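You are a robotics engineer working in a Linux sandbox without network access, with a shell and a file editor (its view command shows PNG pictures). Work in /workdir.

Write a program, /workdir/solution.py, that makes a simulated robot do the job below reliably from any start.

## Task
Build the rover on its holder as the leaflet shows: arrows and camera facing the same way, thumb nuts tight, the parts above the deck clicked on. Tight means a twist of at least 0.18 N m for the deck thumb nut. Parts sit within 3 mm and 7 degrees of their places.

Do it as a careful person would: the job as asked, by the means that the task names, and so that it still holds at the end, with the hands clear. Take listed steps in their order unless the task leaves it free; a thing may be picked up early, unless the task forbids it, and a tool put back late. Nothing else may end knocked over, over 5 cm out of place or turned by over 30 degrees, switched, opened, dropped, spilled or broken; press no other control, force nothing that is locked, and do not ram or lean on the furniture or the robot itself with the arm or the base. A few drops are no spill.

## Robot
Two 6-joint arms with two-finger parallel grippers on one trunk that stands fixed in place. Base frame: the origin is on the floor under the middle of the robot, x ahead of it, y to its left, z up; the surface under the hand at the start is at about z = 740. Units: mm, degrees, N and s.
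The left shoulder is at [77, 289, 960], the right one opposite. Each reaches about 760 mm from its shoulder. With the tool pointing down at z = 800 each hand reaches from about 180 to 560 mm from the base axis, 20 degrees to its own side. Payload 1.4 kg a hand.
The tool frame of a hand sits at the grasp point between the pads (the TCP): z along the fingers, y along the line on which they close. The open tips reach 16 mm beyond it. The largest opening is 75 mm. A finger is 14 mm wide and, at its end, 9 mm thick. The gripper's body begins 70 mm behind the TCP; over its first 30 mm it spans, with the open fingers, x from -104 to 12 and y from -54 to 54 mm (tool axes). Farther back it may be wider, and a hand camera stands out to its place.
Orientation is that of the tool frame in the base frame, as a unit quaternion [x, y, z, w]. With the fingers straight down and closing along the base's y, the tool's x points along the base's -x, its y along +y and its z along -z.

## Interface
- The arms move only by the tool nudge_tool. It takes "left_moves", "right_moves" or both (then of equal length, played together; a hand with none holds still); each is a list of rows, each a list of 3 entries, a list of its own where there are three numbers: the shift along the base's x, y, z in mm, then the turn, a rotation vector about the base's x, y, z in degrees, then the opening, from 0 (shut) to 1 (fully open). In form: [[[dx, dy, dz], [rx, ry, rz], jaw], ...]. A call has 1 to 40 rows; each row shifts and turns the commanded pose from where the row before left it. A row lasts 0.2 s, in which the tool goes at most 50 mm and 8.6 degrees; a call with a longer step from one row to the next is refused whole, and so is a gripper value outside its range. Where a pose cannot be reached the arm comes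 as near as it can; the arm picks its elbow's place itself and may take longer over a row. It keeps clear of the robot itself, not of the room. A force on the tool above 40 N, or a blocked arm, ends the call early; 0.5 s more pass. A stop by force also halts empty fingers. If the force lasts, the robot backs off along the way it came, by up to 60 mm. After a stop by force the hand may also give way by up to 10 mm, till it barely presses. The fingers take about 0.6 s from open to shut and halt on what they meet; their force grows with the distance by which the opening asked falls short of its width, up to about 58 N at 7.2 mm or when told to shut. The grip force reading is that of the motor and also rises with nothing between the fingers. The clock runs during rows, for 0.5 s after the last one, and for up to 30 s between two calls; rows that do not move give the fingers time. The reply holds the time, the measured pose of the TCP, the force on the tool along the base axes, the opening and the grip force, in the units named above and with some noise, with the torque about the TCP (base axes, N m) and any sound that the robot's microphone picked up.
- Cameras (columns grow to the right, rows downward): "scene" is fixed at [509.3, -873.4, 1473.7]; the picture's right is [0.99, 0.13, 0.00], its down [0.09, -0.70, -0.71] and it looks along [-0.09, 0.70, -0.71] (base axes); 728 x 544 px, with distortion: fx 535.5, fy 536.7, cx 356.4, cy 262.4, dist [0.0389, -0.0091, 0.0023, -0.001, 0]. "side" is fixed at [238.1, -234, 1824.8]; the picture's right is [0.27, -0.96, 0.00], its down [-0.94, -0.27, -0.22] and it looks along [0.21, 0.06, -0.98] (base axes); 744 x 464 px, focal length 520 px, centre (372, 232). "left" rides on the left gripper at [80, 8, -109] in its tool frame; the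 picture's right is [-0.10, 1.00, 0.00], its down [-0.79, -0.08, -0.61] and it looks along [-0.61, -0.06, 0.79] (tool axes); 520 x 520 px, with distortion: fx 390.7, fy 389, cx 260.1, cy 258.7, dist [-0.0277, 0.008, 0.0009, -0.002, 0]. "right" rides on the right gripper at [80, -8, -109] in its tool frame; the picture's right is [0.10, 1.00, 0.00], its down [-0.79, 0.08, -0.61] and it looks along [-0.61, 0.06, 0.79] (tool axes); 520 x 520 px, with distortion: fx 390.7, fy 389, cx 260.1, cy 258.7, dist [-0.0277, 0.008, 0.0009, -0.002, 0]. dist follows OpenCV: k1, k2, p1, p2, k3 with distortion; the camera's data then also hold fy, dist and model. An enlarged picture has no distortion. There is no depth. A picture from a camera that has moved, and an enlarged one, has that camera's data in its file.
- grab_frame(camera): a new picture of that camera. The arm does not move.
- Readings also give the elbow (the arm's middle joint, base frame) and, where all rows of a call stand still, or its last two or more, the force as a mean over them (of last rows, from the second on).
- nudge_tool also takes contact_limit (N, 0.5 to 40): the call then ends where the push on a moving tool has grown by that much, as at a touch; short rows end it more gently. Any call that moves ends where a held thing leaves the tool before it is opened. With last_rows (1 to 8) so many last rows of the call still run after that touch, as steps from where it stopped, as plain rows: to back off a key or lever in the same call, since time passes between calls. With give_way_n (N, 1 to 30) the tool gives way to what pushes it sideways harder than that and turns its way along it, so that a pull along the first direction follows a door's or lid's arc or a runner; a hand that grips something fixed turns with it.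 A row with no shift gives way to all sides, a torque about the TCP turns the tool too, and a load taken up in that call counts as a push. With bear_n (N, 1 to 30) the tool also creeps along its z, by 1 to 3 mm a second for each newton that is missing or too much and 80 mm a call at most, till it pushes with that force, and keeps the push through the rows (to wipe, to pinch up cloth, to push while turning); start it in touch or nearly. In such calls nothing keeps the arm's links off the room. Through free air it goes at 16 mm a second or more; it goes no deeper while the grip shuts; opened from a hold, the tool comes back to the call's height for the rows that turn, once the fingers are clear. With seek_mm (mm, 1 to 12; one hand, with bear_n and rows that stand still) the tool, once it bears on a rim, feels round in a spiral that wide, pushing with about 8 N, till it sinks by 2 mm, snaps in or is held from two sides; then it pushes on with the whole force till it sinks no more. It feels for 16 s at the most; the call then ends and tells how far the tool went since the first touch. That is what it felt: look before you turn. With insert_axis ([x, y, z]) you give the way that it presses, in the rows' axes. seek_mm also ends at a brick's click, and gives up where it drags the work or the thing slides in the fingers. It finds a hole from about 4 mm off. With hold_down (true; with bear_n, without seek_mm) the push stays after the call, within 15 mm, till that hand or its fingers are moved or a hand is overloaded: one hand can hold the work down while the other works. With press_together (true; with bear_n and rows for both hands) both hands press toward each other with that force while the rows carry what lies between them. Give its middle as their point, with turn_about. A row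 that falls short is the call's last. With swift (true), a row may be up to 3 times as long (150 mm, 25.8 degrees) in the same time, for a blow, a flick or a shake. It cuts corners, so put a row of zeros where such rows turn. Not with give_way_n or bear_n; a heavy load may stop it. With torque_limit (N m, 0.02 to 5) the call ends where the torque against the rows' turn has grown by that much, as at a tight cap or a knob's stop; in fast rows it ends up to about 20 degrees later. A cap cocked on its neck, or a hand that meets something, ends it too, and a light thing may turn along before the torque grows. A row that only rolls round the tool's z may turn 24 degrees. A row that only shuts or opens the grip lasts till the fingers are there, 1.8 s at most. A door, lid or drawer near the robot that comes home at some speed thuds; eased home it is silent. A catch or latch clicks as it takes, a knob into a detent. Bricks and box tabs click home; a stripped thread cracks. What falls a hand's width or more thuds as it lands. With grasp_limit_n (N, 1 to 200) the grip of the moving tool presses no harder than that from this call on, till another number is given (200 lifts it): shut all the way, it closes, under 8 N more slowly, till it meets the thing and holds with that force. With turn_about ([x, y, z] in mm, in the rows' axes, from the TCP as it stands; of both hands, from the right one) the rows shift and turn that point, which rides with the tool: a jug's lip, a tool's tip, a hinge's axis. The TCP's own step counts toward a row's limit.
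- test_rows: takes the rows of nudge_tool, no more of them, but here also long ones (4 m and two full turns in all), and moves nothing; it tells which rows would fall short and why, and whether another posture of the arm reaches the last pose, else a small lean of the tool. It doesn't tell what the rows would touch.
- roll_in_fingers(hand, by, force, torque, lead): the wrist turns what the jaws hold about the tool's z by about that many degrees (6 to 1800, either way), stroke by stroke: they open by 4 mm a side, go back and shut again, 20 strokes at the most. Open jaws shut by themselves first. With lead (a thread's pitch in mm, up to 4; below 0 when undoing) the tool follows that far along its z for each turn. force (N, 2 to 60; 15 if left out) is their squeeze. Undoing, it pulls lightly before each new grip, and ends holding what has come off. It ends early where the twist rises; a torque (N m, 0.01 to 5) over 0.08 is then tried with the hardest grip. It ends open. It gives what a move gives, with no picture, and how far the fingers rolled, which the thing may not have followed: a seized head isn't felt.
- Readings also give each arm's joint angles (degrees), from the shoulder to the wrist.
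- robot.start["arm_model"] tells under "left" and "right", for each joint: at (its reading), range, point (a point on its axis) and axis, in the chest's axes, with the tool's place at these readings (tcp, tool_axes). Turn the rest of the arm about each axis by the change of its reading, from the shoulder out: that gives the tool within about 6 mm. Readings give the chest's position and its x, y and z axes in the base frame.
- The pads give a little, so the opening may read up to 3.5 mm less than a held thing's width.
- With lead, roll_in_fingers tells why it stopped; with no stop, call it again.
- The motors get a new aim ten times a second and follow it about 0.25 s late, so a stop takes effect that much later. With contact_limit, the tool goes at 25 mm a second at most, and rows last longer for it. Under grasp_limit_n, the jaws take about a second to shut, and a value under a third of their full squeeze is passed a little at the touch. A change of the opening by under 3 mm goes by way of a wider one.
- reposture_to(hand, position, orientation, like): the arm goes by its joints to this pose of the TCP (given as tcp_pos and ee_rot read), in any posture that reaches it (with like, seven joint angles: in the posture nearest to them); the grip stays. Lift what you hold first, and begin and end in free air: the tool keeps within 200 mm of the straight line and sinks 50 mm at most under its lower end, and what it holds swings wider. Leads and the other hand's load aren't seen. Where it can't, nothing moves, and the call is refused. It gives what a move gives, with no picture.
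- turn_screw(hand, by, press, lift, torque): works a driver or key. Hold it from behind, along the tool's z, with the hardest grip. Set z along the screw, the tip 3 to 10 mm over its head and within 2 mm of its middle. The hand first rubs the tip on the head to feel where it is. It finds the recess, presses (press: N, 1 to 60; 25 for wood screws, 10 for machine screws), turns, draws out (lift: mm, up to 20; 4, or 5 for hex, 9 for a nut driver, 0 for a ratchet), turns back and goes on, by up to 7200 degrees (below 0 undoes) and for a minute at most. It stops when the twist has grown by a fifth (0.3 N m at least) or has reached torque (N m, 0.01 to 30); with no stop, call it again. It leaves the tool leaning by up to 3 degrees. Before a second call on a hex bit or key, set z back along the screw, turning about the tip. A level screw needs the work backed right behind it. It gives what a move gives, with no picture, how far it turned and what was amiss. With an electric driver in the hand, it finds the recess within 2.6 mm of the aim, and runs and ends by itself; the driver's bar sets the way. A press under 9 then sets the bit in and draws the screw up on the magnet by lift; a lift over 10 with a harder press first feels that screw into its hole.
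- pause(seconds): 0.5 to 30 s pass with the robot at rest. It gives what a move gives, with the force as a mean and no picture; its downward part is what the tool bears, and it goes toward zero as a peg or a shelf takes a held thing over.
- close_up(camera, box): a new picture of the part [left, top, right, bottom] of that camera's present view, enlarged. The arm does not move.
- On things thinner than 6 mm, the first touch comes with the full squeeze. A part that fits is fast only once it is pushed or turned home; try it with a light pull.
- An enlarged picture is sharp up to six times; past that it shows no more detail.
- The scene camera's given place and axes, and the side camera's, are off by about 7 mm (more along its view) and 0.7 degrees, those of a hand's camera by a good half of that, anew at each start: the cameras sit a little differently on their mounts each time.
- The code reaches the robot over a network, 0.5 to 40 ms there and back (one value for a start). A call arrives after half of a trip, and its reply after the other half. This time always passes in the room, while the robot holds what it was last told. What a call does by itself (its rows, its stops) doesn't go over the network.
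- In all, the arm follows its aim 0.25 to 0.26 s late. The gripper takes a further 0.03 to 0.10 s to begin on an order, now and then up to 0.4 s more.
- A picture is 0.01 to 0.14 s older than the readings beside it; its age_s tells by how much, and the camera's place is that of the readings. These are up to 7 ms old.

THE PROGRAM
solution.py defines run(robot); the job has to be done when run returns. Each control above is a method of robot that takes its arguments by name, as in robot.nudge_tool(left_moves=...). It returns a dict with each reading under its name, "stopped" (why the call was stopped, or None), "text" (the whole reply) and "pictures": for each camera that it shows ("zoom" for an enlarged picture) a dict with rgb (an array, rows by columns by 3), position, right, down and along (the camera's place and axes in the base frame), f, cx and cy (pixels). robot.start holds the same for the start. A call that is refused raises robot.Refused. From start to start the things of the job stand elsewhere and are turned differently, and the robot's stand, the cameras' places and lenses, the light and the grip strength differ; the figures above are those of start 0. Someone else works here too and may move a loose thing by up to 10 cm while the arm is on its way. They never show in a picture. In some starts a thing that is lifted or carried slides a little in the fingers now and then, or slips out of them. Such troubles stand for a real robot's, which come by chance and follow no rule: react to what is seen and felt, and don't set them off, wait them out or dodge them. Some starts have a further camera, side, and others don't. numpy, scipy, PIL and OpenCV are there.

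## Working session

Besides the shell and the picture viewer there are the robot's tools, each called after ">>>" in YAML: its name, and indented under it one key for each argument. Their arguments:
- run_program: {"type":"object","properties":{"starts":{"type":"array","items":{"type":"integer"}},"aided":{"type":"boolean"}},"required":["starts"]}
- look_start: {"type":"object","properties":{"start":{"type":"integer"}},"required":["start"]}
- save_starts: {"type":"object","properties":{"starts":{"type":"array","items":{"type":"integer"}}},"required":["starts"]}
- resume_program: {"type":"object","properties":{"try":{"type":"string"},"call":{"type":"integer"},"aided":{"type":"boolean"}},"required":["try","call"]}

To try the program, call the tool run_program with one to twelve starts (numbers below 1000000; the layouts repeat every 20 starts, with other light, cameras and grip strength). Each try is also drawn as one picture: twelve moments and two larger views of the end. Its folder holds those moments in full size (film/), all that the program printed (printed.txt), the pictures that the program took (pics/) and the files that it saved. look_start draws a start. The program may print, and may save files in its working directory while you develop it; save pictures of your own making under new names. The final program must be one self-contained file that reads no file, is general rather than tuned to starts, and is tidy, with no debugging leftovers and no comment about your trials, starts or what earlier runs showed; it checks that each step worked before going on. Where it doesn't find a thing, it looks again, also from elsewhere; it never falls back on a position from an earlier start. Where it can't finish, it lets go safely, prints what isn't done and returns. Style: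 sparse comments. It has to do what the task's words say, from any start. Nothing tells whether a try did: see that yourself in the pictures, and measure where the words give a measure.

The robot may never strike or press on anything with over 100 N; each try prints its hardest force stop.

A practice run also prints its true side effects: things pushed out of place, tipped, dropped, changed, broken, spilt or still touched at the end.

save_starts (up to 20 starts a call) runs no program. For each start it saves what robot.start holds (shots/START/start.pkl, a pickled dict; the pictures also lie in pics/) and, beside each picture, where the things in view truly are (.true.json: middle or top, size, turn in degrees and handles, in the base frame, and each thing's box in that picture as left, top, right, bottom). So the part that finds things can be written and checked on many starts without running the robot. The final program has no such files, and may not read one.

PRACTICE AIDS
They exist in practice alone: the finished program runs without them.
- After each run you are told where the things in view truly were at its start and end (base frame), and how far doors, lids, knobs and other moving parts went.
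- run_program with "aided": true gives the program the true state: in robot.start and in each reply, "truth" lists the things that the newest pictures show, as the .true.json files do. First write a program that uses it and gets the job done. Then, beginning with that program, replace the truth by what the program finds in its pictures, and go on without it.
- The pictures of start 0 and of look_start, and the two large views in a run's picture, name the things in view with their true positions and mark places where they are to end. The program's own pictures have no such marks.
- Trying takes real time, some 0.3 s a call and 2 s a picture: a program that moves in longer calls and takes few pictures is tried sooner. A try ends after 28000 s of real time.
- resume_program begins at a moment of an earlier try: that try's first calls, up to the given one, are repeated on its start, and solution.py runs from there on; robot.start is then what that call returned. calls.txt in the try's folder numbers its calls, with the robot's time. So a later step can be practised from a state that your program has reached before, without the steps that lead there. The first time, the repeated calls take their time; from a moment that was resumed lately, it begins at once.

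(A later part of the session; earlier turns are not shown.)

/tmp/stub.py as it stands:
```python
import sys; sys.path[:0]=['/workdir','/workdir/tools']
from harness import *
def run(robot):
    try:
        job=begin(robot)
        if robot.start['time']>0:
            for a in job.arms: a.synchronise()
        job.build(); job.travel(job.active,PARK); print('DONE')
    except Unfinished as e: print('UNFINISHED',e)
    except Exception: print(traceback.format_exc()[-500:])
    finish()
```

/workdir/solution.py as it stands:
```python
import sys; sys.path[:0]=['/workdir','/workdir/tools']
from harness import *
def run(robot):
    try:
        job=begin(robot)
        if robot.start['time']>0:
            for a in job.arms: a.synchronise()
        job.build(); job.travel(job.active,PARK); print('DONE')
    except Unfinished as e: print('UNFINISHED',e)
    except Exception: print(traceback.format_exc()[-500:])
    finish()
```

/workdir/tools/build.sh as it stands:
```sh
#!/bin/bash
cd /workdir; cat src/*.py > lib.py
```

```bash
cd /workdir && cat src/50_plan.py src/55_steps.py
```

```text
# ---------------------------------------------------------------- planning

STEEPEST = 64.0
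HOVER = 38.0


@functools.lru_cache(maxsize=None)
def field(shape):
    return Field(shape, *((1.0, 16) if shape is FINGER else (3.0, 45) if shape.radius > 80 else (1.5, 24)))


def in_frames(T, X):
    return (X.astype(np.float32) - T[:, None, :3, 3].astype(np.float32)) @ T[:, :3, :3].astype(np.float32)


def hand_room(T, gaps, fine, coarse):
    """How far the hand at the poses T is from the table and from points; its body counts as nearer than it is."""
    lowest = [(T[:, 2, None, :3] * shape.points).sum(-1) + T[:, 2, 3:] - TABLE for shape in (FINGER, BODY)]
    fingers = np.minimum(lowest[0], lowest[0] - 2 * T[:, 2, 1:2] * FINGER.points[:, 1]).min(1) - np.abs(T[:, 2, 1]) * gaps / 2
    X = in_frames(T, fine)
    X[..., 1] = np.abs(X[..., 1]) - np.reshape(gaps, (-1, 1)) / 2
    fingers = np.minimum(fingers, field(FINGER)(X).min(1, initial=15))
    body = np.minimum(lowest[1].min(1), field(BODY)(in_frames(T, coarse)).min(1, initial=42))
    return np.minimum(fingers, body / 2 - 2)


def link_room(arm, q, points):
    """The same for the wrist and the forearm."""
    joints = chain(arm.side, q)[0][:, 2:5]
    X = np.concatenate([np.linspace(joints[:, 0], joints[:, 1], 6, axis=1), joints[:, 2:]], 1)
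    distance = np.minimum(cKDTree(points).query(X, distance_upper_bound=120)[0], X[..., 2] - TABLE)
    return (distance.min(1) - 50) / 2


class Grasps:
    """Tool poses in a kind's frame: one row for each of its twins, one column for each sort of grasp."""

    def __init__(self, kind, poses, widths, costs):
        self.poses, self.widths, self.costs = kind.twins[:, None] @ np.array(poses), np.array(widths), np.array(costs)


@functools.lru_cache(maxsize=None)
def grasps_of(kind):
    poses, widths, costs = [], [], []
    for point, axis, width, cost in PINCHES[kind]:
        start = np.c_[np.roll(axis, -1), axis, np.roll(axis, 1)]
        for flip in (0, 180) if kind.period in (180, 360) else (0,):
            for R in start @ spin(1, np.arange(0, 360, 7.5)) @ spin(2, flip):
                for depth, extra in ((9, 0), (12.5, 0.35)):
                    poses.append(pose(point - depth * R[:, 2], R))
                    widths.append(width)
                    costs.append(cost + extra)
    poses, widths, own = np.array(poses), np.array(widths), kind.shape.cloud(4)
    X = in_frames(poses, own)
    body = field(BODY)(X).min(1)
    X[..., 1] = np.abs(X[..., 1]) - widths[:, None] / 2
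    room = np.where(X[..., 1] > 1, field(FINGER)(X), 20).min(1)
    keep = (room > 2.5) & (body > 8)
    return Grasps(kind, poses[keep], widths[keep], (costs + 0.8 * ramp(-room, -8, -2.5) ** 2)[keep])


def effort(arm, tools, rise=HOVER, steepest=STEEPEST, ease=45.0):
    """The cost of tool poses by their slant and their nearness to the joints' ends; infinite out of reach."""
    slant = np.arccos(np.clip(-tools[..., 2, 2], -1, 1)) / DEG
    cost = np.full(slant.shape, np.inf)
    able = slant < steepest
    spare = np.minimum(*(leeway(arm.rough_joints(shifted(tools[able], lift * UP))) for lift in (0, rise)))
    blind = tools[able][:, 0] @ [56, 0, -76, 1] < 185
    cost[able] = np.where(spare > 1.5, (slant[able] / ease) ** 2 + 0.6 * ramp(-spare, -12, 0) ** 2 + blind, np.inf)
    return cost


class Site:
    """A thing at a pose where it is to be taken or left, and the room that the hand has there."""

    def __init__(self, world, thing, T, way_out=(HOVER * UP,), favoured=None, grasps=None, turning=False, **limits):
        self.thing, self.T, self.way_out = thing, T, np.array(way_out)
        self.favoured, self.turning, self.limits = favoured, turning, limits
        self.grasps = grasps or grasps_of(thing.kind)
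        self.least = 0.3 if grasps else 1.5
        self.tools, middle = T @ self.grasps.poses, apply(T, thing.shape.centre)
        self.fine, self.coarse = world.points(middle, 125, 5, [thing]), world.points(middle, 420, 12, [thing])
        self.with_own = np.vstack([self.fine, apply(T, thing.shape.cloud(5))])
        self.efforts, self.rated, self.shunned = {}, {}, list(thing.failures)

    def effort(self, arm):
        if arm not in self.efforts:
            cost = effort(arm, self.tools, self.way_out[-1, 2], **self.limits)
            if self.turning:
                ahead = np.cumprod([np.roll(cost < np.inf, k, 0) for k in range(17)], 0).sum(0)
                cost += np.where(ahead > 3, 1.6 * ramp(-ahead, -17, -3) ** 2, np.inf)
            for tool in self.shunned:
                off = inv(tool) @ self.tools
                cost += 0.7 * (norm(off[..., :3, 3]) < 12) * (np.trace(off, axis1=-2, axis2=-1) > 3.85)
            if self.favoured is not None:
                cost += 0.4 * ramp(4 - np.trace(inv(self.favoured) @ self.tools, axis1=-2, axis2=-1), 0, 0.2)
            self.efforts[arm] = cost
        return self.efforts[arm]

    def rate(self, arm, sort):
        """The cheapest use of one sort of grasp here: cost, twin, opening, and the way by which the empty hand comes."""
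        if (arm, sort) not in self.rated:
            base, best = self.effort(arm)[:, sort], (np.inf, 0, 0, None)
            for twin in np.argsort(base):
                if base[twin] >= best[0] - 0.05:
                    break
                room, opening, way = self.room(arm, self.tools[twin, sort], self.grasps.widths[sort])
                cost = base[twin] + 1.5 * ramp(-room, -8, 0) ** 2
                if room > self.least and cost < best[0]:
                    best = (cost, twin, opening, way)
            self.rated[arm, sort] = best
        return self.rated[arm, sort]

    def room(self, arm, tool, width):
        shut = hand_room(tool[None], width, self.fine, self.coarse)[0]
        best = (-np.inf, 0, None)
        if shut < self.least:
            return best
        path = np.vstack([np.linspace(a, b, 4)[1:] for a, b in zip([np.zeros(3), *self.way_out], self.way_out)])
        shut = min(shut, hand_room(pose(tool[:3, 3] + path, tool[:3, :3]), width, self.fine, self.coarse).min(),
                   link_room(arm, arm.rough_joints(tool[None]), np.vstack([CHEST[:1], self.coarse]))[0])
        for spare, way in itertools.product((17, 9), (HOVER * UP, -HOVER * tool[:3, 2])):
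            opening = min(width + spare, SPAN)
            tools = pose(tool[:3, 3] + np.linspace(0, 1, 5)[:, None] * way, tool[:3, :3])
            room = min(shut, hand_room(tools, opening, self.with_own, self.coarse).min())
            if room > best[0] + 0.5 and leeway(arm.rough_joints(tools[-1])) > 0.5:
                best = (room, opening, way)
            if best[0] >= min(shut, 6.5):
                break
        return best


class Move:
    """One way to take a thing from one site and leave it at another with the same grasp."""

    def __init__(self, arm, sort, start, end):
        self.arm, self.thing, self.start, self.end = arm, start.thing, start, end
        self.cost, twin, self.opening, self.way_in = start.rate(arm, sort)
        self.grasp, self.width = start.grasps.poses[twin, sort], start.grasps.widths[sort]
        if self.cost < np.inf:
            self.cost += start.grasps.costs[sort] + self.end_at(end, sort, self.grasp)

    def end_at(self, site, sort, grasp):
        """Leave the thing at this site, if the hand has room there; gives the cost."""
        cost, twin, release, way_back = site.rate(self.arm, sort)
        if cost < np.inf:
            self.end, self.goal, self.release, self.way_back = site, site.tools[twin, sort] @ inv(grasp), release, way_back
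        return cost


def best_move(arms, start, end, limit=np.inf):
    """The cheapest Move between two sites that costs less than the limit, if there is one."""
    base = np.array([start.effort(arm).min(0) + end.effort(arm).min(0) + start.grasps.costs for arm in arms])
    best = None
    for k, sort in zip(*np.unravel_index(np.argsort(base, None), base.shape)):
        if base[k, sort] >= limit - 0.05:
            break
        move = Move(arms[k], sort, start, end)
        if move.cost < limit:
            best, limit = move, move.cost
    return best


def way_out(world, thing):
    """Shifts that take a thing off the table: straight up, else out from under what is over it first."""
    X = apply(inv(thing.T), world.points(thing.middle, thing.shape.radius + 100, 4, [thing]))
    back = thing.T[:3, :3].T

    def room(path):
        return field(thing.shape)(X - (path @ back.T)[:, None]).min(initial=20)

    least, rise = min(room(np.zeros((1, 3))), 3) - 0.1, np.linspace(4, HOVER, 9)[:, None] * UP
    if room(rise) >= least:
        return [HOVER * UP]
    for length in (10, 20, 32, 46, 62):
        ends = spin(2, np.arange(0, 360, 15))[:, :, 0] * length + 1.5 * UP
        rooms = [room(end + rise) * (room(np.linspace(0.3, 1, 5)[:, None] * end) >= least - 1.5) for end in ends]
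        if max(rooms) > 5:
            return [ends[np.argmax(rooms)], ends[np.argmax(rooms)] + HOVER * UP]
    return [HOVER * UP]


def free_places(world, thing, rover):
    """Places on the open table where a thing can be put down, clear of the others and of the rover."""
    xy = GRID[::8, ::8].reshape(-1, 2)
    radius = norm((thing.shape.points - thing.shape.centre)[:, :2] if thing.T[2, 2] > 0.9 else
                  thing.shape.points - thing.shape.centre).max()
    others = np.vstack([apply(T, shape.cloud(12))[:, :2] for shape, T in world.bodies(without=[thing])] +
                       [[spot[0]] for spot in world.doubts])
    room = np.minimum(np.minimum(cKDTree(others).query(xy)[0], norm(xy - rover[:2, 3]) - 128), on_map(world.open_table, xy))
    keep = (room > radius + 12) & (norm(xy[:, None] - SHOULDERS).min(1) < 560)
    return xy[keep], 0.5 * ramp(radius - room[keep], -45, -12)


def staged_move(world, arms, thing, start, seat, rover):
    """A Move to a place on the table from which the thing can go to its seat, or else one that brings it nearer to that."""
    kind, grasps = thing.kind, start.grasps
    places, crowding = free_places(world, thing, rover)
    errand = crowding + (norm(places - thing.middle[:2]) + norm(places - rover[:2, 3])) / 1500
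    middling = crowding + np.abs(norm(places[:, None] - SHOULDERS) - 380).sum(1) / 500
    finals = {arm: usable(seat, arm, seat.effort(arm).min(0) + grasps.costs, 6) for arm in arms}
    upright = max((kind.twins[:, 2, :3] @ thing.T[2, :3]))
    for down in sorted(kind.downs, key=lambda d: d[2]):
        for onward in (True, False) if down[2] == kind.downs[0, 2] else (False,):
            if not onward and -down[2] < upright + 0.3 and (down[2] != kind.downs[0, 2] or handy(thing)):
                continue
            order = np.argsort(errand if onward else middling)[:90 if onward else 25]
            yaws = np.arange(0, (kind.period or 1) if down[2] == -1 else 360, 20)
            poses = np.array([kind.resting(down, 0, 0, yaw) for yaw in yaws])
            poses = flat(0, 0, 0) @ pose(np.c_[places[order], 0 * order])[:, None] @ poses
            level = (np.arccos(np.clip(grasps.poses[..., :3, 2] @ down, -1, 1)).min(0) / DEG / 45) ** 2
            firsts = {arm: usable(start, arm, start.effort(arm).min(0) + grasps.costs + np.where(level < 2, level, np.inf), 10)
                      for arm in arms}
            cost = (errand if onward else middling)[order, None] + cheapest(firsts, poses, grasps)
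            if onward:
                cost = cost + cheapest(finals, poses, grasps)
            best, limit = None, np.inf
            for i, j in list(zip(*np.unravel_index(np.argsort(cost, None), cost.shape)))[:14]:
                if cost[i, j] >= limit - 0.15:
                    break
                site = Site(world, thing, poses[i, j])
                move = best_move(arms, start, site)
                after = move and onward and best_move(arms, site, seat)
                if move and (after or not onward):
                    total = (errand if onward else middling)[order[i]] + move.cost + (after.cost if onward else 0)
                    if total < limit:
                        best, limit = move, total
            if best:
                best.cost = limit + (0 if onward else 3)
                return best
    return None


def resting_site(world, arm, thing, rover, grasps):
    """A near place on the table where a thing can be left with the grasp that the hand has, upright if that can be."""
    kind = thing.kind
    places, crowding = free_places(world, thing, rover)
    errand = crowding + norm(places - thing.middle[:2]) / 400
    order = np.argsort(errand)[:40]
    for down in sorted(kind.downs, key=lambda d: d[2]):
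        poses = np.array([kind.resting(down, 0, 0, yaw) for yaw in range(0, 360, 20)])
        poses = pose(np.c_[places[order], 0 * order])[:, None] @ poses
        cost = errand[order, None] + cheapest({arm: {0: 0}}, poses, grasps)
        for i, j in list(zip(*np.unravel_index(np.argsort(cost, None), cost.shape)))[:25]:
            site = cost[i, j] < np.inf and Site(world, thing, poses[i, j], grasps=grasps)
            if site and site.rate(arm, 0)[0] < np.inf:
                return site
    return None


def handy(thing):
    return thing.T[2, 2] > 0.8 and norm(thing.middle[:2] - SHOULDERS).max() < 520


def usable(site, arm, base, count):
    """Some cheap sorts of grasp that work at a site, with their costs there."""
    found = {}
    for sort in np.argsort(base):
        if base[sort] == np.inf or len(found) == count:
            break
        if site.rate(arm, sort)[0] < np.inf:
            found[sort] = site.rate(arm, sort)[0] + site.grasps.costs[sort]
    return found


def cheapest(choices, poses, grasps):
    """For each pose of a thing, the least cost of reaching it with any of the arms' chosen sorts of grasp."""
    cost = np.full(poses.shape[:-2], np.inf)
    for arm, sorts in choices.items():
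        for sort, own in sorts.items():
            cost = np.minimum(cost, own + effort(arm, poses[..., None, :, :] @ grasps.poses[:, sort]).min(-1))
    return cost


def route(world, arm, q, held=None, hold=None):
    """Joint angles that lead to q, as low as leaves room for the hand and what it holds."""
    points = world.points(np.array([400, 0, 800]), 1000, 12, [held])
    between = arm.tool_at(np.linspace(arm.q, q, 3 + int(np.abs(q - arm.q).max() / 6)))
    ends = between[[0, -1], :3, 3]
    best = (-np.inf, None)
    for height in np.arange(ends[:, 2].min(), 1130, 20):
        up, down = (np.arange(12, height - z, 24)[:, None] * UP for z in ends[:, 2])
        across = shifted(between, np.maximum(height - between[:, 2, 3:], 0) * UP)
        tools = [shifted(between[0], d) for d in up] + list(across[1:-1]) + [shifted(between[-1], d) for d in down[::-1]]
        way = np.vstack([arm.nearest_joints(np.array(tools)), q])
        path = np.vstack([arm.q, way])
        steps = 1 + (norm(np.diff(arm.tool_at(path)[:, :3, 3], axis=0)) // 16).astype(int)
        path = np.vstack([np.linspace(a, b, n + 1)[:-1] for a, b, n in zip(path, path[1:], steps)] + [q])
        tools = arm.tool_at(path)
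        near = points[cKDTree(tools[:, :3, 3]).query(points, distance_upper_bound=420)[0] < 420]
        near = np.vstack([CHEST[:1], near])
        room = np.minimum(hand_room(tools, max(arm.gap, arm.jaw), near, near), link_room(arm, path, near))
        if held:
            T = tools @ hold
            lowest = apply(T, held.shape.points)[..., 2].min(1) - TABLE
            room = np.minimum(room, np.minimum(field(held.shape)(in_frames(T, near)).min(1), lowest) * 0.7)
        away = norm(tools[:, None, :3, 3] - ends) + np.abs(path[:, None] - path[[0, -1]]).max(-1)
        wanted = np.minimum(13, (room[[0, -1]] - 2.5 + 0.1 * away).min(1))
        margin = (room - wanted).min()
        if margin > best[0] + 0.5:
            best = (margin, way)
        if margin >= 0:
            return way
    return best[1]


# ---------------------------------------------------------------- the leaflet's steps

class Step:
    """Where the parts of a kind sit on their base, how deep they go in, and below what height they are surely in."""

    def __init__(self, kind, base, seats, depth, entered, **limits):
        self.kind, self.base, self.seats, self.depth, self.entered = kind, base, seats, depth, entered
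        self.hover, self.limits = depth + 22, {'steepest': 50, 'ease': 32, **limits}

    def site(self, world, thing, T, **options):
        return Site(world, thing, T, [(self.depth + 12) * UP], **self.limits, **options)


STEPS = [
    Step(BATTERY, CHASSIS, [flat(0, -3.9, 0)], 8, 4.2),
    Step(DRIVE, CHASSIS, [flat(0, 0, 0, 120 * k) @ flat(0, 72.2, 0) for k in range(3)], 7.6, 4),
    Step(SPACER, CHASSIS, [pose(at) for at in STUDS], STUD_TOP, STUD_TOP - 5.5),
    Step(DECK, CHASSIS, [flat(0, 0, DECK_TOP)], 15, 10, ease=20),
    Step(NUT, DECK, [pose(at) for at in STUDS], 11, 8.8, ease=10, turning=True),
    Step(BUTTON, DECK, [flat(50, -22, 0)], 10, 8, ease=15, turning=True),
    Step(BOARD, DECK, [flat(0, 52, 4)], 7, 3.2),
    Step(MAST, DECK, [flat(0, -2, 0)], 23, 18),
    Step(CAMERA, MAST, [flat(0, 0, 86.2)], 9, 5),
]


def choose(world, arms, step, things, seats, rover):
    """The next Move toward filling one of the seats, and the seat's number if it ends there."""
    starts = {thing: Site(world, thing, thing.T, way_out(world, thing)) for thing in things}
    ends = {(thing, k): step.site(world, thing, T) for thing in things for k, T in seats.items()}
    best, limit = (None, None), np.inf
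    for (thing, k), end in ends.items():
        move = best_move(arms, starts[thing], end, limit)
        if move:
            best, limit = (move, k), move.cost
    for thing in sorted(things, key=lambda t: min(starts[t].effort(arm).min() for arm in arms)):
        if limit < 2.2:
            break
        k = min(seats, key=lambda k: min(ends[thing, k].effort(arm).min() for arm in arms))
        move = staged_move(world, arms, thing, starts[thing], ends[thing, k], rover)
        if move and move.cost + 0.6 < limit:
            return move, None
    return best
```

```bash
cd /workdir && cat src/60_survey.py src/65_seek.py src/70_skills.py
```

```text
# ---------------------------------------------------------------- looking over the table

PARK = np.array([-30, 5, 100, 75, 90, -30.0])


class Unfinished(Exception):
    pass


def stance(arm, turn, reach, height, slant):
    place = pose([60, -300 * arm.side, 0]) @ flat(0, 0, 0, arm.side * turn)
    return solve(arm.side, place @ pose((reach, 0, height), spin(1, 180 - slant)))


def spread(choices, count, first):
    """Some joint angles that differ widely, in an order that makes short moves."""
    weights = np.array([1, 1, 1, 1.5, 1.5, 0.7])
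    chosen = [choices[np.argmin(norm((choices - first) * weights))]]
    while len(chosen) < count:
        chosen.append(choices[np.argmax(np.min([norm((choices - q) * weights) for q in chosen], 0))])
    ordered = [chosen.pop(0)]
    while chosen:
        ordered.append(chosen.pop(int(np.argmin([norm((q - ordered[-1]) * weights) for q in chosen]))))
    return ordered


class Shot:
    """A picture kept with the arm's readings, so that it can be placed again once the arm is better known."""

    def __init__(self, arm, point=None, radius=None):
        self.arm, self.picture = arm, arm.snap(point, radius)
        self.q, self.strain, self.gap = arm.q.copy(), arm.strain(), round(arm.gap)

    def view(self):
        tool = self.arm.tool_at(self.q, self.strain)
        return View(self.picture, tool @ self.arm.camera, self.arm.wood, [(hand_shape(self.gap), tool)])


class Surveyor:
    """Finds the things, and how the arms differ from their readings."""

    def __init__(self, robot):
        self.arms, self.world = [Arm(robot, 'left'), Arm(robot, 'right')], World()
        self.active = self.chassis = self.held = self.hold = None

    def use(self, arm):
        if self.active not in (None, arm):
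            self.travel(self.active, PARK)
        self.active = arm

    def travel(self, arm, q):
        self.use(arm)
        q = np.clip(q, LOWER + [1, 1, 5, 1, 1, 1], UPPER - 1)
        return arm.go(route(self.world, arm, q, self.held, self.hold), 150 if self.held else 200, hold=3)

    def sweep(self, arm, shift=0.0):
        """Pictures along a near arc and then a far one, which stays over the table that the near one showed."""
        shots, first = [], -38 if arm.side > 0 else -12
        for turn in np.linspace(first, 45, 3) + shift:
            self.travel(arm, stance(arm, turn, 270, 1015, 0))
            shots.append(Shot(arm))
        if arm.wood is None:
            arm.wood = wood_hue([shot.picture for shot in shots])
            self.find_fingers(shots[0])
        table = ConvexHull(np.vstack([GRID[Map([shot.view() for shot in shots]).table], CHEST[:, :2], [[300, 300], [300, -300]]]))
        for turn in np.linspace(50, first, 4 if arm.side > 0 else 3) + shift:
            for reach in (380, 320, 260):
                q = stance(arm, turn, reach, 1060, 20)
                if (apply(arm.tool_at(q), BODY.points)[:, :2] @ table.equations[:, :2].T + table.equations[:, 2]).max() < 15:
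                    break
            self.travel(arm, q)
            shots.append(Shot(arm))
        return shots

    @staticmethod
    def find_fingers(shot):
        arm, hand = shot.arm, hand_shape(shot.gap)
        view, nominal = View(shot.picture, np.eye(4), arm.wood), inv(arm.mount)
        T = slide(view, Shape(hand.solids[:4]), [nominal], 10, level=False)[0]
        fit = refine(view, hand, T, information(T, 4, 0.25, about=arm.mount[:3, 3]), nominal)
        if fit.found > 0.6:
            arm.camera = inv(fit.T)

    def roomy(self, arm, choices, least=14):
        """Those of the joint angles at which hand and arm are well clear of everything."""
        points = self.world.points(np.array([400, 0, 800]), 1000, 12)
        tools = arm.tool_at(choices)
        room = np.minimum(hand_room(tools, SPAN, points, points), link_room(arm, choices, points))
        return choices[room > least]

    def calibrate(self, arm):
        """Look at the chassis from several sides; its first sighting fixes the frame for both arms."""
        centre = self.chassis.T[:3, 3]
        choices = np.vstack([arm.vantages(centre, distance, rise=5) for distance in (260, 320)])
        choices = self.roomy(arm, choices[arm.tool_at(choices)[:, 2, 3] > TABLE + 160])
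        sightings, shots = [], []
        for count in (6, 5):
            for q in spread(choices, count, arm.q) if len(choices) and len(sightings) < 5 else ():
                self.travel(arm, q)
                shot = Shot(arm, centre, 150 if sightings else 170)
                shots.append(shot)
                view, T = shot.view(), self.chassis.T
                poses = [T @ flat(0, 0, 0, yaw) for yaw in (-6, -3, 0, 3, 6)]
                T = slide(view, CHASSIS.shape, poses, 45, level=False)[0]
                fit = refine(view, CHASSIS.shape, T, information(T, 10, 3), reaches=(14, 10, 8, 6, 4, 3, 2.5))
                if fit.found > 0.38 and fit.seen > 0.4:
                    sightings.append((shot.q, shot.strain, inv(view.T) @ fit.T, self.chassis.T))
                    arm.calibrate(sightings)
        if len(sightings) < 3:
            raise Unfinished(f'the {arm.name} camera could not make out the chassis')
        return shots

    def survey(self):
        for arm in self.arms:
            arm.synchronise()
            arm.go(PARK)
        shots = []
        for shift in (0, -14, 10):
            shots += [shot for arm in self.arms for shot in self.sweep(arm, shift)]
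            self.chassis = self.world.find_plate([shot.view() for shot in shots], CHASSIS)
            if self.chassis:
                break
        else:
            raise Unfinished('the chassis was not found')
        self.chassis.T = flat(*self.chassis.T[:2, 3], CHASSIS_TOP, yaw_of(self.chassis.T))
        self.world.find_plate([shot.view() for shot in shots], DECK)
        self.world.chart([shot.view() for shot in shots])
        for arm in self.arms[::-1]:
            shots += self.calibrate(arm)
        self.take_stock([shot.view() for shot in shots])

    def take_stock(self, views):
        world = self.world
        world.things, world.doubts = [t for t in world.things if not t.loose and t.kind is not REST], []
        if not any(t.kind is DECK for t in world.things):
            world.find_plate(views, DECK)
        world.chart(views)
        world.find_rest(views)
        world.notice(views)


# ---------------------------------------------------------------- finding things again

class Lost(Exception):
    """A part is not where it was thought to be; it is the Thing as last known."""


class Seeker(Surveyor):
    def look(self, arm, point=None, radius=None):
        return Shot(arm, point, radius).view()

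    def peer(self, point, distance, count):
        """Views of a point from some different sides."""
        for arm in sorted(self.arms, key=lambda a: norm(a.home[:3, 3] - point) - 150 * (a is self.active)):
            choices = arm.vantages(point, distance, slants=(10, 25, 40, 52), rise=13)
            choices = choices[arm.tool_at(choices)[:, 2, 3] > TABLE + 0.4 * distance]
            if len(choices) and len(choices := self.roomy(arm, choices)):
                for q in spread(choices, count, arm.q):
                    self.travel(arm, q)
                    yield self.look(arm)
                return

    def lose(self, thing):
        self.world.things.remove(thing)
        return Lost(thing)

    def locate(self, arm, thing):
        """Look at a thing and at its neighbours."""
        world, view = self.world, self.look(arm)
        world.review(view, [t for t in world.near(thing.middle, 70, [thing]) if t.loose or t.kind is REST])
        if not convincing(world.refit(view, thing, 16)):
            fit = search(view, thing.kind, thing.middle, 30, world.bodies(thing.middle, 130, [thing]), fallen=True)
            say('search', fit.found, fit.match, fit.seen, view=view, item=(thing.shape, fit.T))
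            if not convincing(fit):
                raise self.lose(thing)
            thing.T = fit.T
        world.notice([view])

    def hunting_views(self, kind, last):
        """Views of ever less likely places for a missing part."""
        if last is not None:
            yield from self.peer(np.r_[last[:2], TABLE], 340, 3)
        for shift in (-10, 8):
            doubts = [spot for spot in self.world.doubts if spot[2][kind.colour] > 0.12]
            for place, _, _ in sorted(doubts, key=lambda spot: -spot[2][kind.colour])[:5]:
                yield from self.peer(np.r_[place, TABLE], 240, 1)
            for arm in self.arms:
                yield from (shot.view() for shot in self.sweep(arm, shift))
            for way in range(shift, 360 + shift, 60):
                yield from self.peer(apply(self.chassis.T, spin(2, way) @ [110, 0, -28]), 280, 1)

    def hunt(self, kind, count, last=None):
        """Look round until so many loose parts of the kind are known; tells whether they are."""
        world, views = self.world, []
        for view in self.hunting_views(kind, last):
            views.append(view)
            say('hunt', kind.name, view=view)
            world.review(view, [t for t in world.near(view.T[:3, 3], 400) if t.loose])
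            if kind is DECK:
                world.find_plate(views[-3:], DECK)
            else:
                world.notice([view], [kind], fallen=True)
            if len(world.loose(kind)) >= count:
                return True
        return False


# ---------------------------------------------------------------- taking and leaving things

def centred(hold, grasp):
    """The nearest pose in the hand that the closed fingers allow."""
    off = pose_twist(hold @ grasp)
    return twist_pose(off * [1, 0, 1, 0, 1, 0]) @ inv(grasp)


def close(A, B, shift, turn):
    off = pose_twist(inv(A) @ B)
    return norm(off[:3]) < shift and norm(off[3:]) < turn


class Handler(Seeker):
    def approach(self, move):
        """Bring the open hand over the thing and look; gives the move as it can be made from there."""
        arm, thing = move.arm, move.thing
        self.use(arm)
        for _ in range(3):
            above = shifted(thing.T @ move.grasp, move.way_in + 22 * UP)
            arm.jaw = min(move.opening + 10, SPAN)
            if not self.travel(arm, arm.nearest_joints(above[None])[0]):
                break
            self.locate(arm, thing)
            move = best_move([arm], Site(self.world, thing, thing.T, way_out(self.world, thing), above), move.end)
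            if move is None or close(above, shifted(thing.T @ move.grasp, move.way_in + 22 * UP), 22, 18):
                return move
        thing.failures.append(thing.T @ move.grasp)
        return None

    def reach(self, move):
        """Lower the fingers round the thing; tells whether they stand well."""
        arm, thing = move.arm, move.thing
        arm.jaw = move.opening
        arm.glide([shifted(thing.T @ move.grasp, share * move.way_in) for share in (1, 0.7, 0.35)], 50)
        for tolerance in (0, 1, 1.3, 1.8):
            view, others = self.look(arm), self.world.bodies(thing.middle, 110, [thing])
            prior = information(thing.T, (2, 2, 1), (1, 1, 2), about=thing.shape.centre)
            fit = refine(view, thing.shape, thing.T, prior, blockers=others, reaches=(12, 8, 5, 4, 3, 2.5))
            off = pose_twist(inv(arm.tool) @ fit.T @ move.grasp)
            say('at grasp', off, fit.found, fit.match, view=view, item=(thing.shape, fit.T))
            if fit.found < 0.35 or fit.match < 0.4 or arm.stopped or tolerance and off[2] > 7:
                return False
            thing.T = fit.T
            if np.all(np.abs(off) < tolerance * np.array([2, 2.2, 2, 2.5, 4, 2.5])):
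                return True
            arm.glide([thing.T @ move.grasp], 25)
        return False

    def take(self, move):
        """Pick the thing up; tells whether the hand has it."""
        move = self.approach(move)
        if move is None:
            return False
        arm, thing = move.arm, move.thing
        if self.reach(move):
            self.hold = centred(inv(arm.tool) @ thing.T, move.grasp)
            arm.set_jaw(0)
            say('closed', arm.gap - move.width)
            if -4.5 < arm.gap - move.width < 3:
                self.held, self.move = thing, move
                arm.load = (WEIGHTS.get(thing.kind, 0.15), apply(self.hold, thing.shape.centre))
                arm.glide([shifted(arm.tool, shift) for shift in move.start.way_out], hold=0)
                self.check_grip()
                return True
            arm.set_jaw(move.opening)
        thing.failures.append(thing.T @ move.grasp)
        arm.glide([shifted(arm.tool, move.way_in)])
        return False

    def check_grip(self):
        arm, thing = self.active, self.held
        thing.T = arm.tool @ self.hold
        if arm.gap < self.move.width - 7:
            self.held, arm.load = None, NO_LOAD
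            raise self.lose(thing)

    def carry(self, T):
        """Bring the held thing to a pose, or as near to it as the arm can."""
        arm = self.active
        self.travel(arm, arm.nearest_joints((T @ inv(self.hold))[None])[0])
        self.check_grip()

    def lower(self, goal, heights, speed):
        """Move the held thing straight through some heights over its goal; gives its offset from that."""
        self.active.glide([shifted(goal, z * UP) @ inv(self.hold) for z in heights], speed, point=goal[:3, 3])
        self.check_grip()
        off = np.r_[self.held.T[:3, 3] - goal[:3, 3], pose_twist(inv(goal) @ self.held.T)[3:]]
        say('   at', off)
        return off

    def measure_hold(self, view):
        """Find how the thing sits in the fingers now; tells whether the view showed that."""
        arm, thing, grasp = self.active, self.held, self.move.grasp
        tool, others = arm.tool, self.world.bodies(thing.middle, 60, [thing])

        def pulled(hold):
            T = tool @ centred(hold, grasp)
            prior = information(T, (3, 0.6, 3), (0.8, 4, 0.8), tool[:3, :3], grasp[:3, 3])
            return refine(view, thing.shape, tool @ hold, prior, T, others, (10, 7, 5, 4, 3, 2.5))

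        fit = pulled(self.hold)
        if fit.found < 0.62:
            turns = pose((0, 0, 9)) @ pose(R=spin(1, np.arange(-48, 49, 6))) @ pose((0, 0, -9))
            poses = slide(view, thing.shape, tool @ turns @ self.hold, 14, level=False)[:4]
            other = max((pulled(inv(tool) @ T) for T in poses), key=lambda f: f.found)
            fit = other if other.found > max(fit.found + 0.08, 0.5) else fit
        say('hold', pose_twist(inv(tool) @ fit.T @ grasp), fit.found, fit.match, fit.seen, view=view, item=(thing.shape, fit.T))
        if fit.found > 0.35:
            self.hold, thing.T = inv(tool) @ fit.T, fit.T
        return fit.found > 0.35

    def as_held(self):
        """The grasp that the hand really has."""
        return Grasps(self.held.kind, [inv(self.hold)], [self.move.width], [0])

    def open_hand(self):
        arm = self.active
        arm.load = NO_LOAD
        arm.relax()
        arm.set_jaw(self.move.release)
        self.held = None

    def let_go(self):
        self.open_hand()
        self.active.glide([shifted(self.active.tool, self.move.way_back)])

    def put_down(self, planned=True):
        """Leave the held thing on the table: where the move meant it to go if that can be, else at the nearest free place."""
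        arm, thing, move = self.active, self.held, self.move
        for _ in range(3):
            if not planned:
                site = resting_site(self.world, arm, thing, self.chassis.T, self.as_held())
                if site is None:
                    raise Unfinished(f'there is no place to put the {thing.kind.name} down')
                move.end_at(site, 0, inv(self.hold))
            before = self.hold
            self.carry(shifted(move.goal, 30 * UP))
            self.measure_hold(self.look(arm))
            planned = close(before, self.hold, 6, 6)
            if planned:
                break
        self.lower(move.goal, (16, -5), 30)
        self.let_go()
        thing.T, thing.failures = pose(np.r_[thing.T[:2, 3], move.goal[2, 3]], move.goal[:3, :3]), []
```

```bash
cd /workdir && cat src/75_fit_in.py src/80_main.py
```

```text
# ---------------------------------------------------------------- fitting parts

PROBES = [(0, 0)] * 3 + [radius * spin(2, way)[:2, 0] for radius, first in ((1.3, 0), (2.4, 45))
                         for way in first + np.array([0, 180, 90, 270])]
TIGHT = 0.3


class Fitter(Handler):
    def sight(self, view, base, goal):
        """The goal as this arm must reach for it, going by where the view shows its base."""
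        others = self.world.bodies(base.middle, 60, [base])
        prior = information(base.T, (3, 3, 2), (0.4, 0.4, 0.6), about=apply(inv(base.T), goal[:3, 3]))
        fit = refine(view, base.shape, base.T, prior, blockers=others, reaches=(12, 9, 6, 4, 3, 2.5), count=500)
        if fit.found < 0.45:
            T = slide(view, base.shape, [base.T], 9, others)[0]
            other = refine(view, base.shape, T, prior, base.T, others, (9, 6, 4, 3, 2.5), 500)
            fit = max(fit, other, key=lambda f: f.found)
        say('base', pose_twist(inv(goal) @ fit.T @ inv(base.T) @ goal), fit.found, fit.seen, view=view, item=(base.shape, fit.T))
        return fit.T @ inv(base.T) @ goal if fit.found > 0.3 else None

    def rehearse(self, step, base, move):
        """Sight the base from where the hand will hold a part that hides it."""
        arm = move.arm
        self.travel(arm, arm.nearest_joints(shifted(move.goal @ move.grasp, step.hover * UP)[None])[0])
        goal = self.sight(self.look(arm), base, move.goal)
        if goal is not None:
            move.end = step.site(self.world, move.thing, goal, favoured=goal @ move.grasp)

    def goal_in(self, view, base):
        return self.move.goal if self.held.kind is DECK else self.sight(view, base, self.move.goal)

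    def line_up(self, step, base):
        """Hold the thing over its seat and measure both; gives the goal, or None if this grasp will not do."""
        arm, thing, move = self.active, self.held, self.move
        for _ in range(3):
            if not close(thing.T, shifted(move.goal, step.hover * UP), 9, 4):
                self.carry(shifted(move.goal, step.hover * UP))
            view = self.look(arm)
            if not self.measure_hold(view):
                return None
            site = step.site(self.world, thing, move.end.T, favoured=move.goal @ inv(self.hold), grasps=self.as_held())
            if move.end_at(site, 0, inv(self.hold)) == np.inf:
                return None
            if close(thing.T, shifted(move.goal, step.hover * UP), 12, 9):
                return self.goal_in(view, base)
        return None

    def insert(self, step, base):
        """Put the held thing into its seat and make it fast; tells whether that worked."""
        arm, thing, bias = self.active, self.held, np.zeros(3)
        finish = {NUT: self.screw, BUTTON: self.twist_on}.get(step.kind, self.press_home)
        for probe in PROBES:
            goal = self.line_up(step, base)
            if goal is None:
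                return False
            arm.sounds = ''
            off = self.lower(shifted(goal, np.r_[probe, 0] + bias), (step.depth + 10, step.depth - 8), 25)
            if off[2] < step.entered and norm(off[:2] + probe + bias[:2]) < 4.5:
                if finish(step, base, pose(np.r_[thing.T[:2, 3], goal[2, 3]], goal[:3, :3])):
                    return True
                arm.relax()
            else:
                bias[:2] -= 0.4 * np.clip(off[:2] + bias[:2], -2, 2)
            self.lower(pose(np.r_[thing.T[:2, 3], goal[2, 3]], thing.T[:3, :3]), [step.hover], 60)
        return False

    def press_home(self, step, base, goal):
        """Guide the entered thing down and press it in; on the deck it must click and bear a light pull."""
        arm, thing = self.active, self.held
        for height in (step.depth - 22, -1):
            if -2 < height < thing.T[2, 3] - goal[2, 3] - 4:
                off = self.lower(goal, [height], 35)
                if off[2] > height + 5.5 or norm(off[:2]) > 4.5:
                    return False
        for force in (4,) if step.base is CHASSIS else (7, 11, 16):
            if 'snap' not in arm.sounds:
                arm.push(-force * UP, goal[:3, 3])
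                self.check_grip()
        if not self.seated(base):
            return False
        return step.base is CHASSIS or self.bears_pull(goal)

    def bears_pull(self, goal):
        arm = self.active
        arm.relax()
        before = arm.tool[2, 3]
        arm.glide([shifted(arm.tool, 7 * UP)], 20)
        self.check_grip()
        rise = arm.tool[2, 3] - before
        say('pull', rise, arm.sounds)
        arm.relax()
        return rise < 3.5

    def seated(self, base):
        view = self.look(self.active)
        self.measure_hold(view)
        goal = self.goal_in(view, base)
        off = pose_twist(inv(self.move.goal if goal is None else goal) @ self.held.T)
        say('seated', off)
        return norm(off[:2]) < 3.5 and off[2] < 3.2 and norm(off[3:5]) < 3.5

    def arc(self, goal, grasp):
        """Joint angles for the longest clockwise turn about the goal's axis, in steps of 3 degrees."""
        arm, site = self.active, self.move.end
        tools = goal @ pose(R=spin(2, np.arange(240, -241, -3.0))) @ grasp
        q = arm.joints_for(tools)
        room = hand_room(tools, self.move.width + 12, site.fine, site.coarse)
        ends = np.r_[-1, np.nonzero((leeway(q) < 3) | (room < min(1, room[80] - 0.5)))[0], len(q)]
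        return q[ends[ends < 80].max() + 1:ends[ends > 80].min()]

    def ahead(self, arc):
        """What is left of an arc."""
        return arc[np.argmin(np.abs(arc[:, 5] - self.active.q[5])) + 1:]

    def twist_on(self, step, base, goal):
        """Turn the button on its peg until its square socket drops over that."""
        for turn in range(0, 106, 7):
            aim = goal @ flat(0, 0, 0, -turn)
            if leeway(self.active.joints_for(aim @ inv(self.hold))) < 1:
                break
            if self.lower(aim, [1], 25)[2] < 3.2:
                return self.press_home(step, base, aim)
        return False

    def screw(self, step, base, goal):
        """Start the nut on its thread, then run it down stroke by stroke and tighten it."""
        arm, move = self.active, self.move
        arm.go(self.ahead(self.arc(shifted(goal, 2 * UP), inv(self.hold))), 100, torque_limit=0.15)
        self.check_grip()
        if not self.bears_pull(goal):
            return False
        self.held.T, turned = goal, 0
        arc = self.arc(shifted(goal, 2 * UP), move.grasp)
        while turned < 3600:
            self.open_hand()
            arm.go(arc[len(arc) - len(self.ahead(arc)) - 1::-1], 100)
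            arm.set_jaw(0)
            say('regrip', arm.gap - move.width, turned, (arm.tool @ inv(move.grasp))[:3, 3] - goal[:3, 3])
            if abs(arm.gap - move.width) > 5:
                raise self.lose(move.thing)
            turned += 3 * len(arc)
            while len(self.ahead(arc)) > 2 and not arm.go(self.ahead(arc), 100, torque_limit=0.15):
                if self.tighten(arc):
                    return True
        raise Unfinished('a thumb nut did not get tight')

    def tighten(self, arc):
        arm = self.active
        for n in range(40):
            if len(self.ahead(arc)) < 2:
                return False
            aim = self.ahead(arc)[1]
            arm.follow([aim], hold=3)
            say('tighten', arm.q[5], arm.aim[5] - arm.q[5], 100 * arm.torque, arm.gap)
            if arm.torque[2] > TIGHT + 0.12:
                return True
        return False


# ---------------------------------------------------------------- the job

class Job(Fitter):
    def __init__(self, robot):
        super().__init__(robot)
        self.fitted = {}

    def base_of(self, step):
        return self.chassis if step.base is CHASSIS else self.fitted[step.base, 0]

    def open_seats(self, step):
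        return {k: self.base_of(step).T @ seat for k, seat in enumerate(step.seats) if (step.kind, k) not in self.fitted}

    def advance(self, step):
        """Fit one part, or at least bring it where it can be fitted from."""
        world, base, seats = self.world, self.base_of(step), self.open_seats(step)
        if not world.loose(step.kind) and not self.hunt(step.kind, 1):
            raise Unfinished(f'a {step.kind.name} was not found')
        move, k = choose(world, self.arms, step, world.loose(step.kind), seats, self.chassis.T)
        if move is None:
            raise Unfinished(f'a {step.kind.name} lies where no hand can take it')
        thing = move.thing
        say('==', step.kind.name, thing.middle, move.arm.name, 'seat', k, move.cost, angle((thing.T @ move.grasp)[:3, 2], -UP), angle((move.goal @ move.grasp)[:3, 2], -UP), self.arms[0].robot.t)
        if step.kind is DECK and k is not None:
            self.rehearse(step, base, move)
        if not self.take(move):
            return
        if k is not None and self.insert(step, base):
            self.let_go()
            thing.T, thing.loose, self.fitted[step.kind, k] = seats[k], False, thing
        else:
            self.put_down(planned=k is None)

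    def carry_out(self, step):
        for _ in range(8 + 6 * len(step.seats)):
            checkpoint(self, step)
            if not self.open_seats(step):
                return
            try:
                self.advance(step)
            except Lost as lost:
                say('LOST', step.kind.name, lost.args[0].middle)
                count = len(self.open_seats(step))
                if len(self.world.loose(step.kind)) < count:
                    self.hunt(step.kind, len(self.world.loose(step.kind)) + 1, lost.args[0].middle)
        raise Unfinished(f'the {step.kind.name} could not be fitted')

    def build(self):
        for step in STEPS:
            self.carry_out(step)
```

```bash
cd /workdir && tools/build.sh && cp /tmp/stub.py solution.py && python3 -c "import lib" && free -m && nproc
```

```text
               total        used        free      shared  buff/cache   available
Mem:            3987         381        3484          13         342        3605
Swap:              0           0           0
2
```

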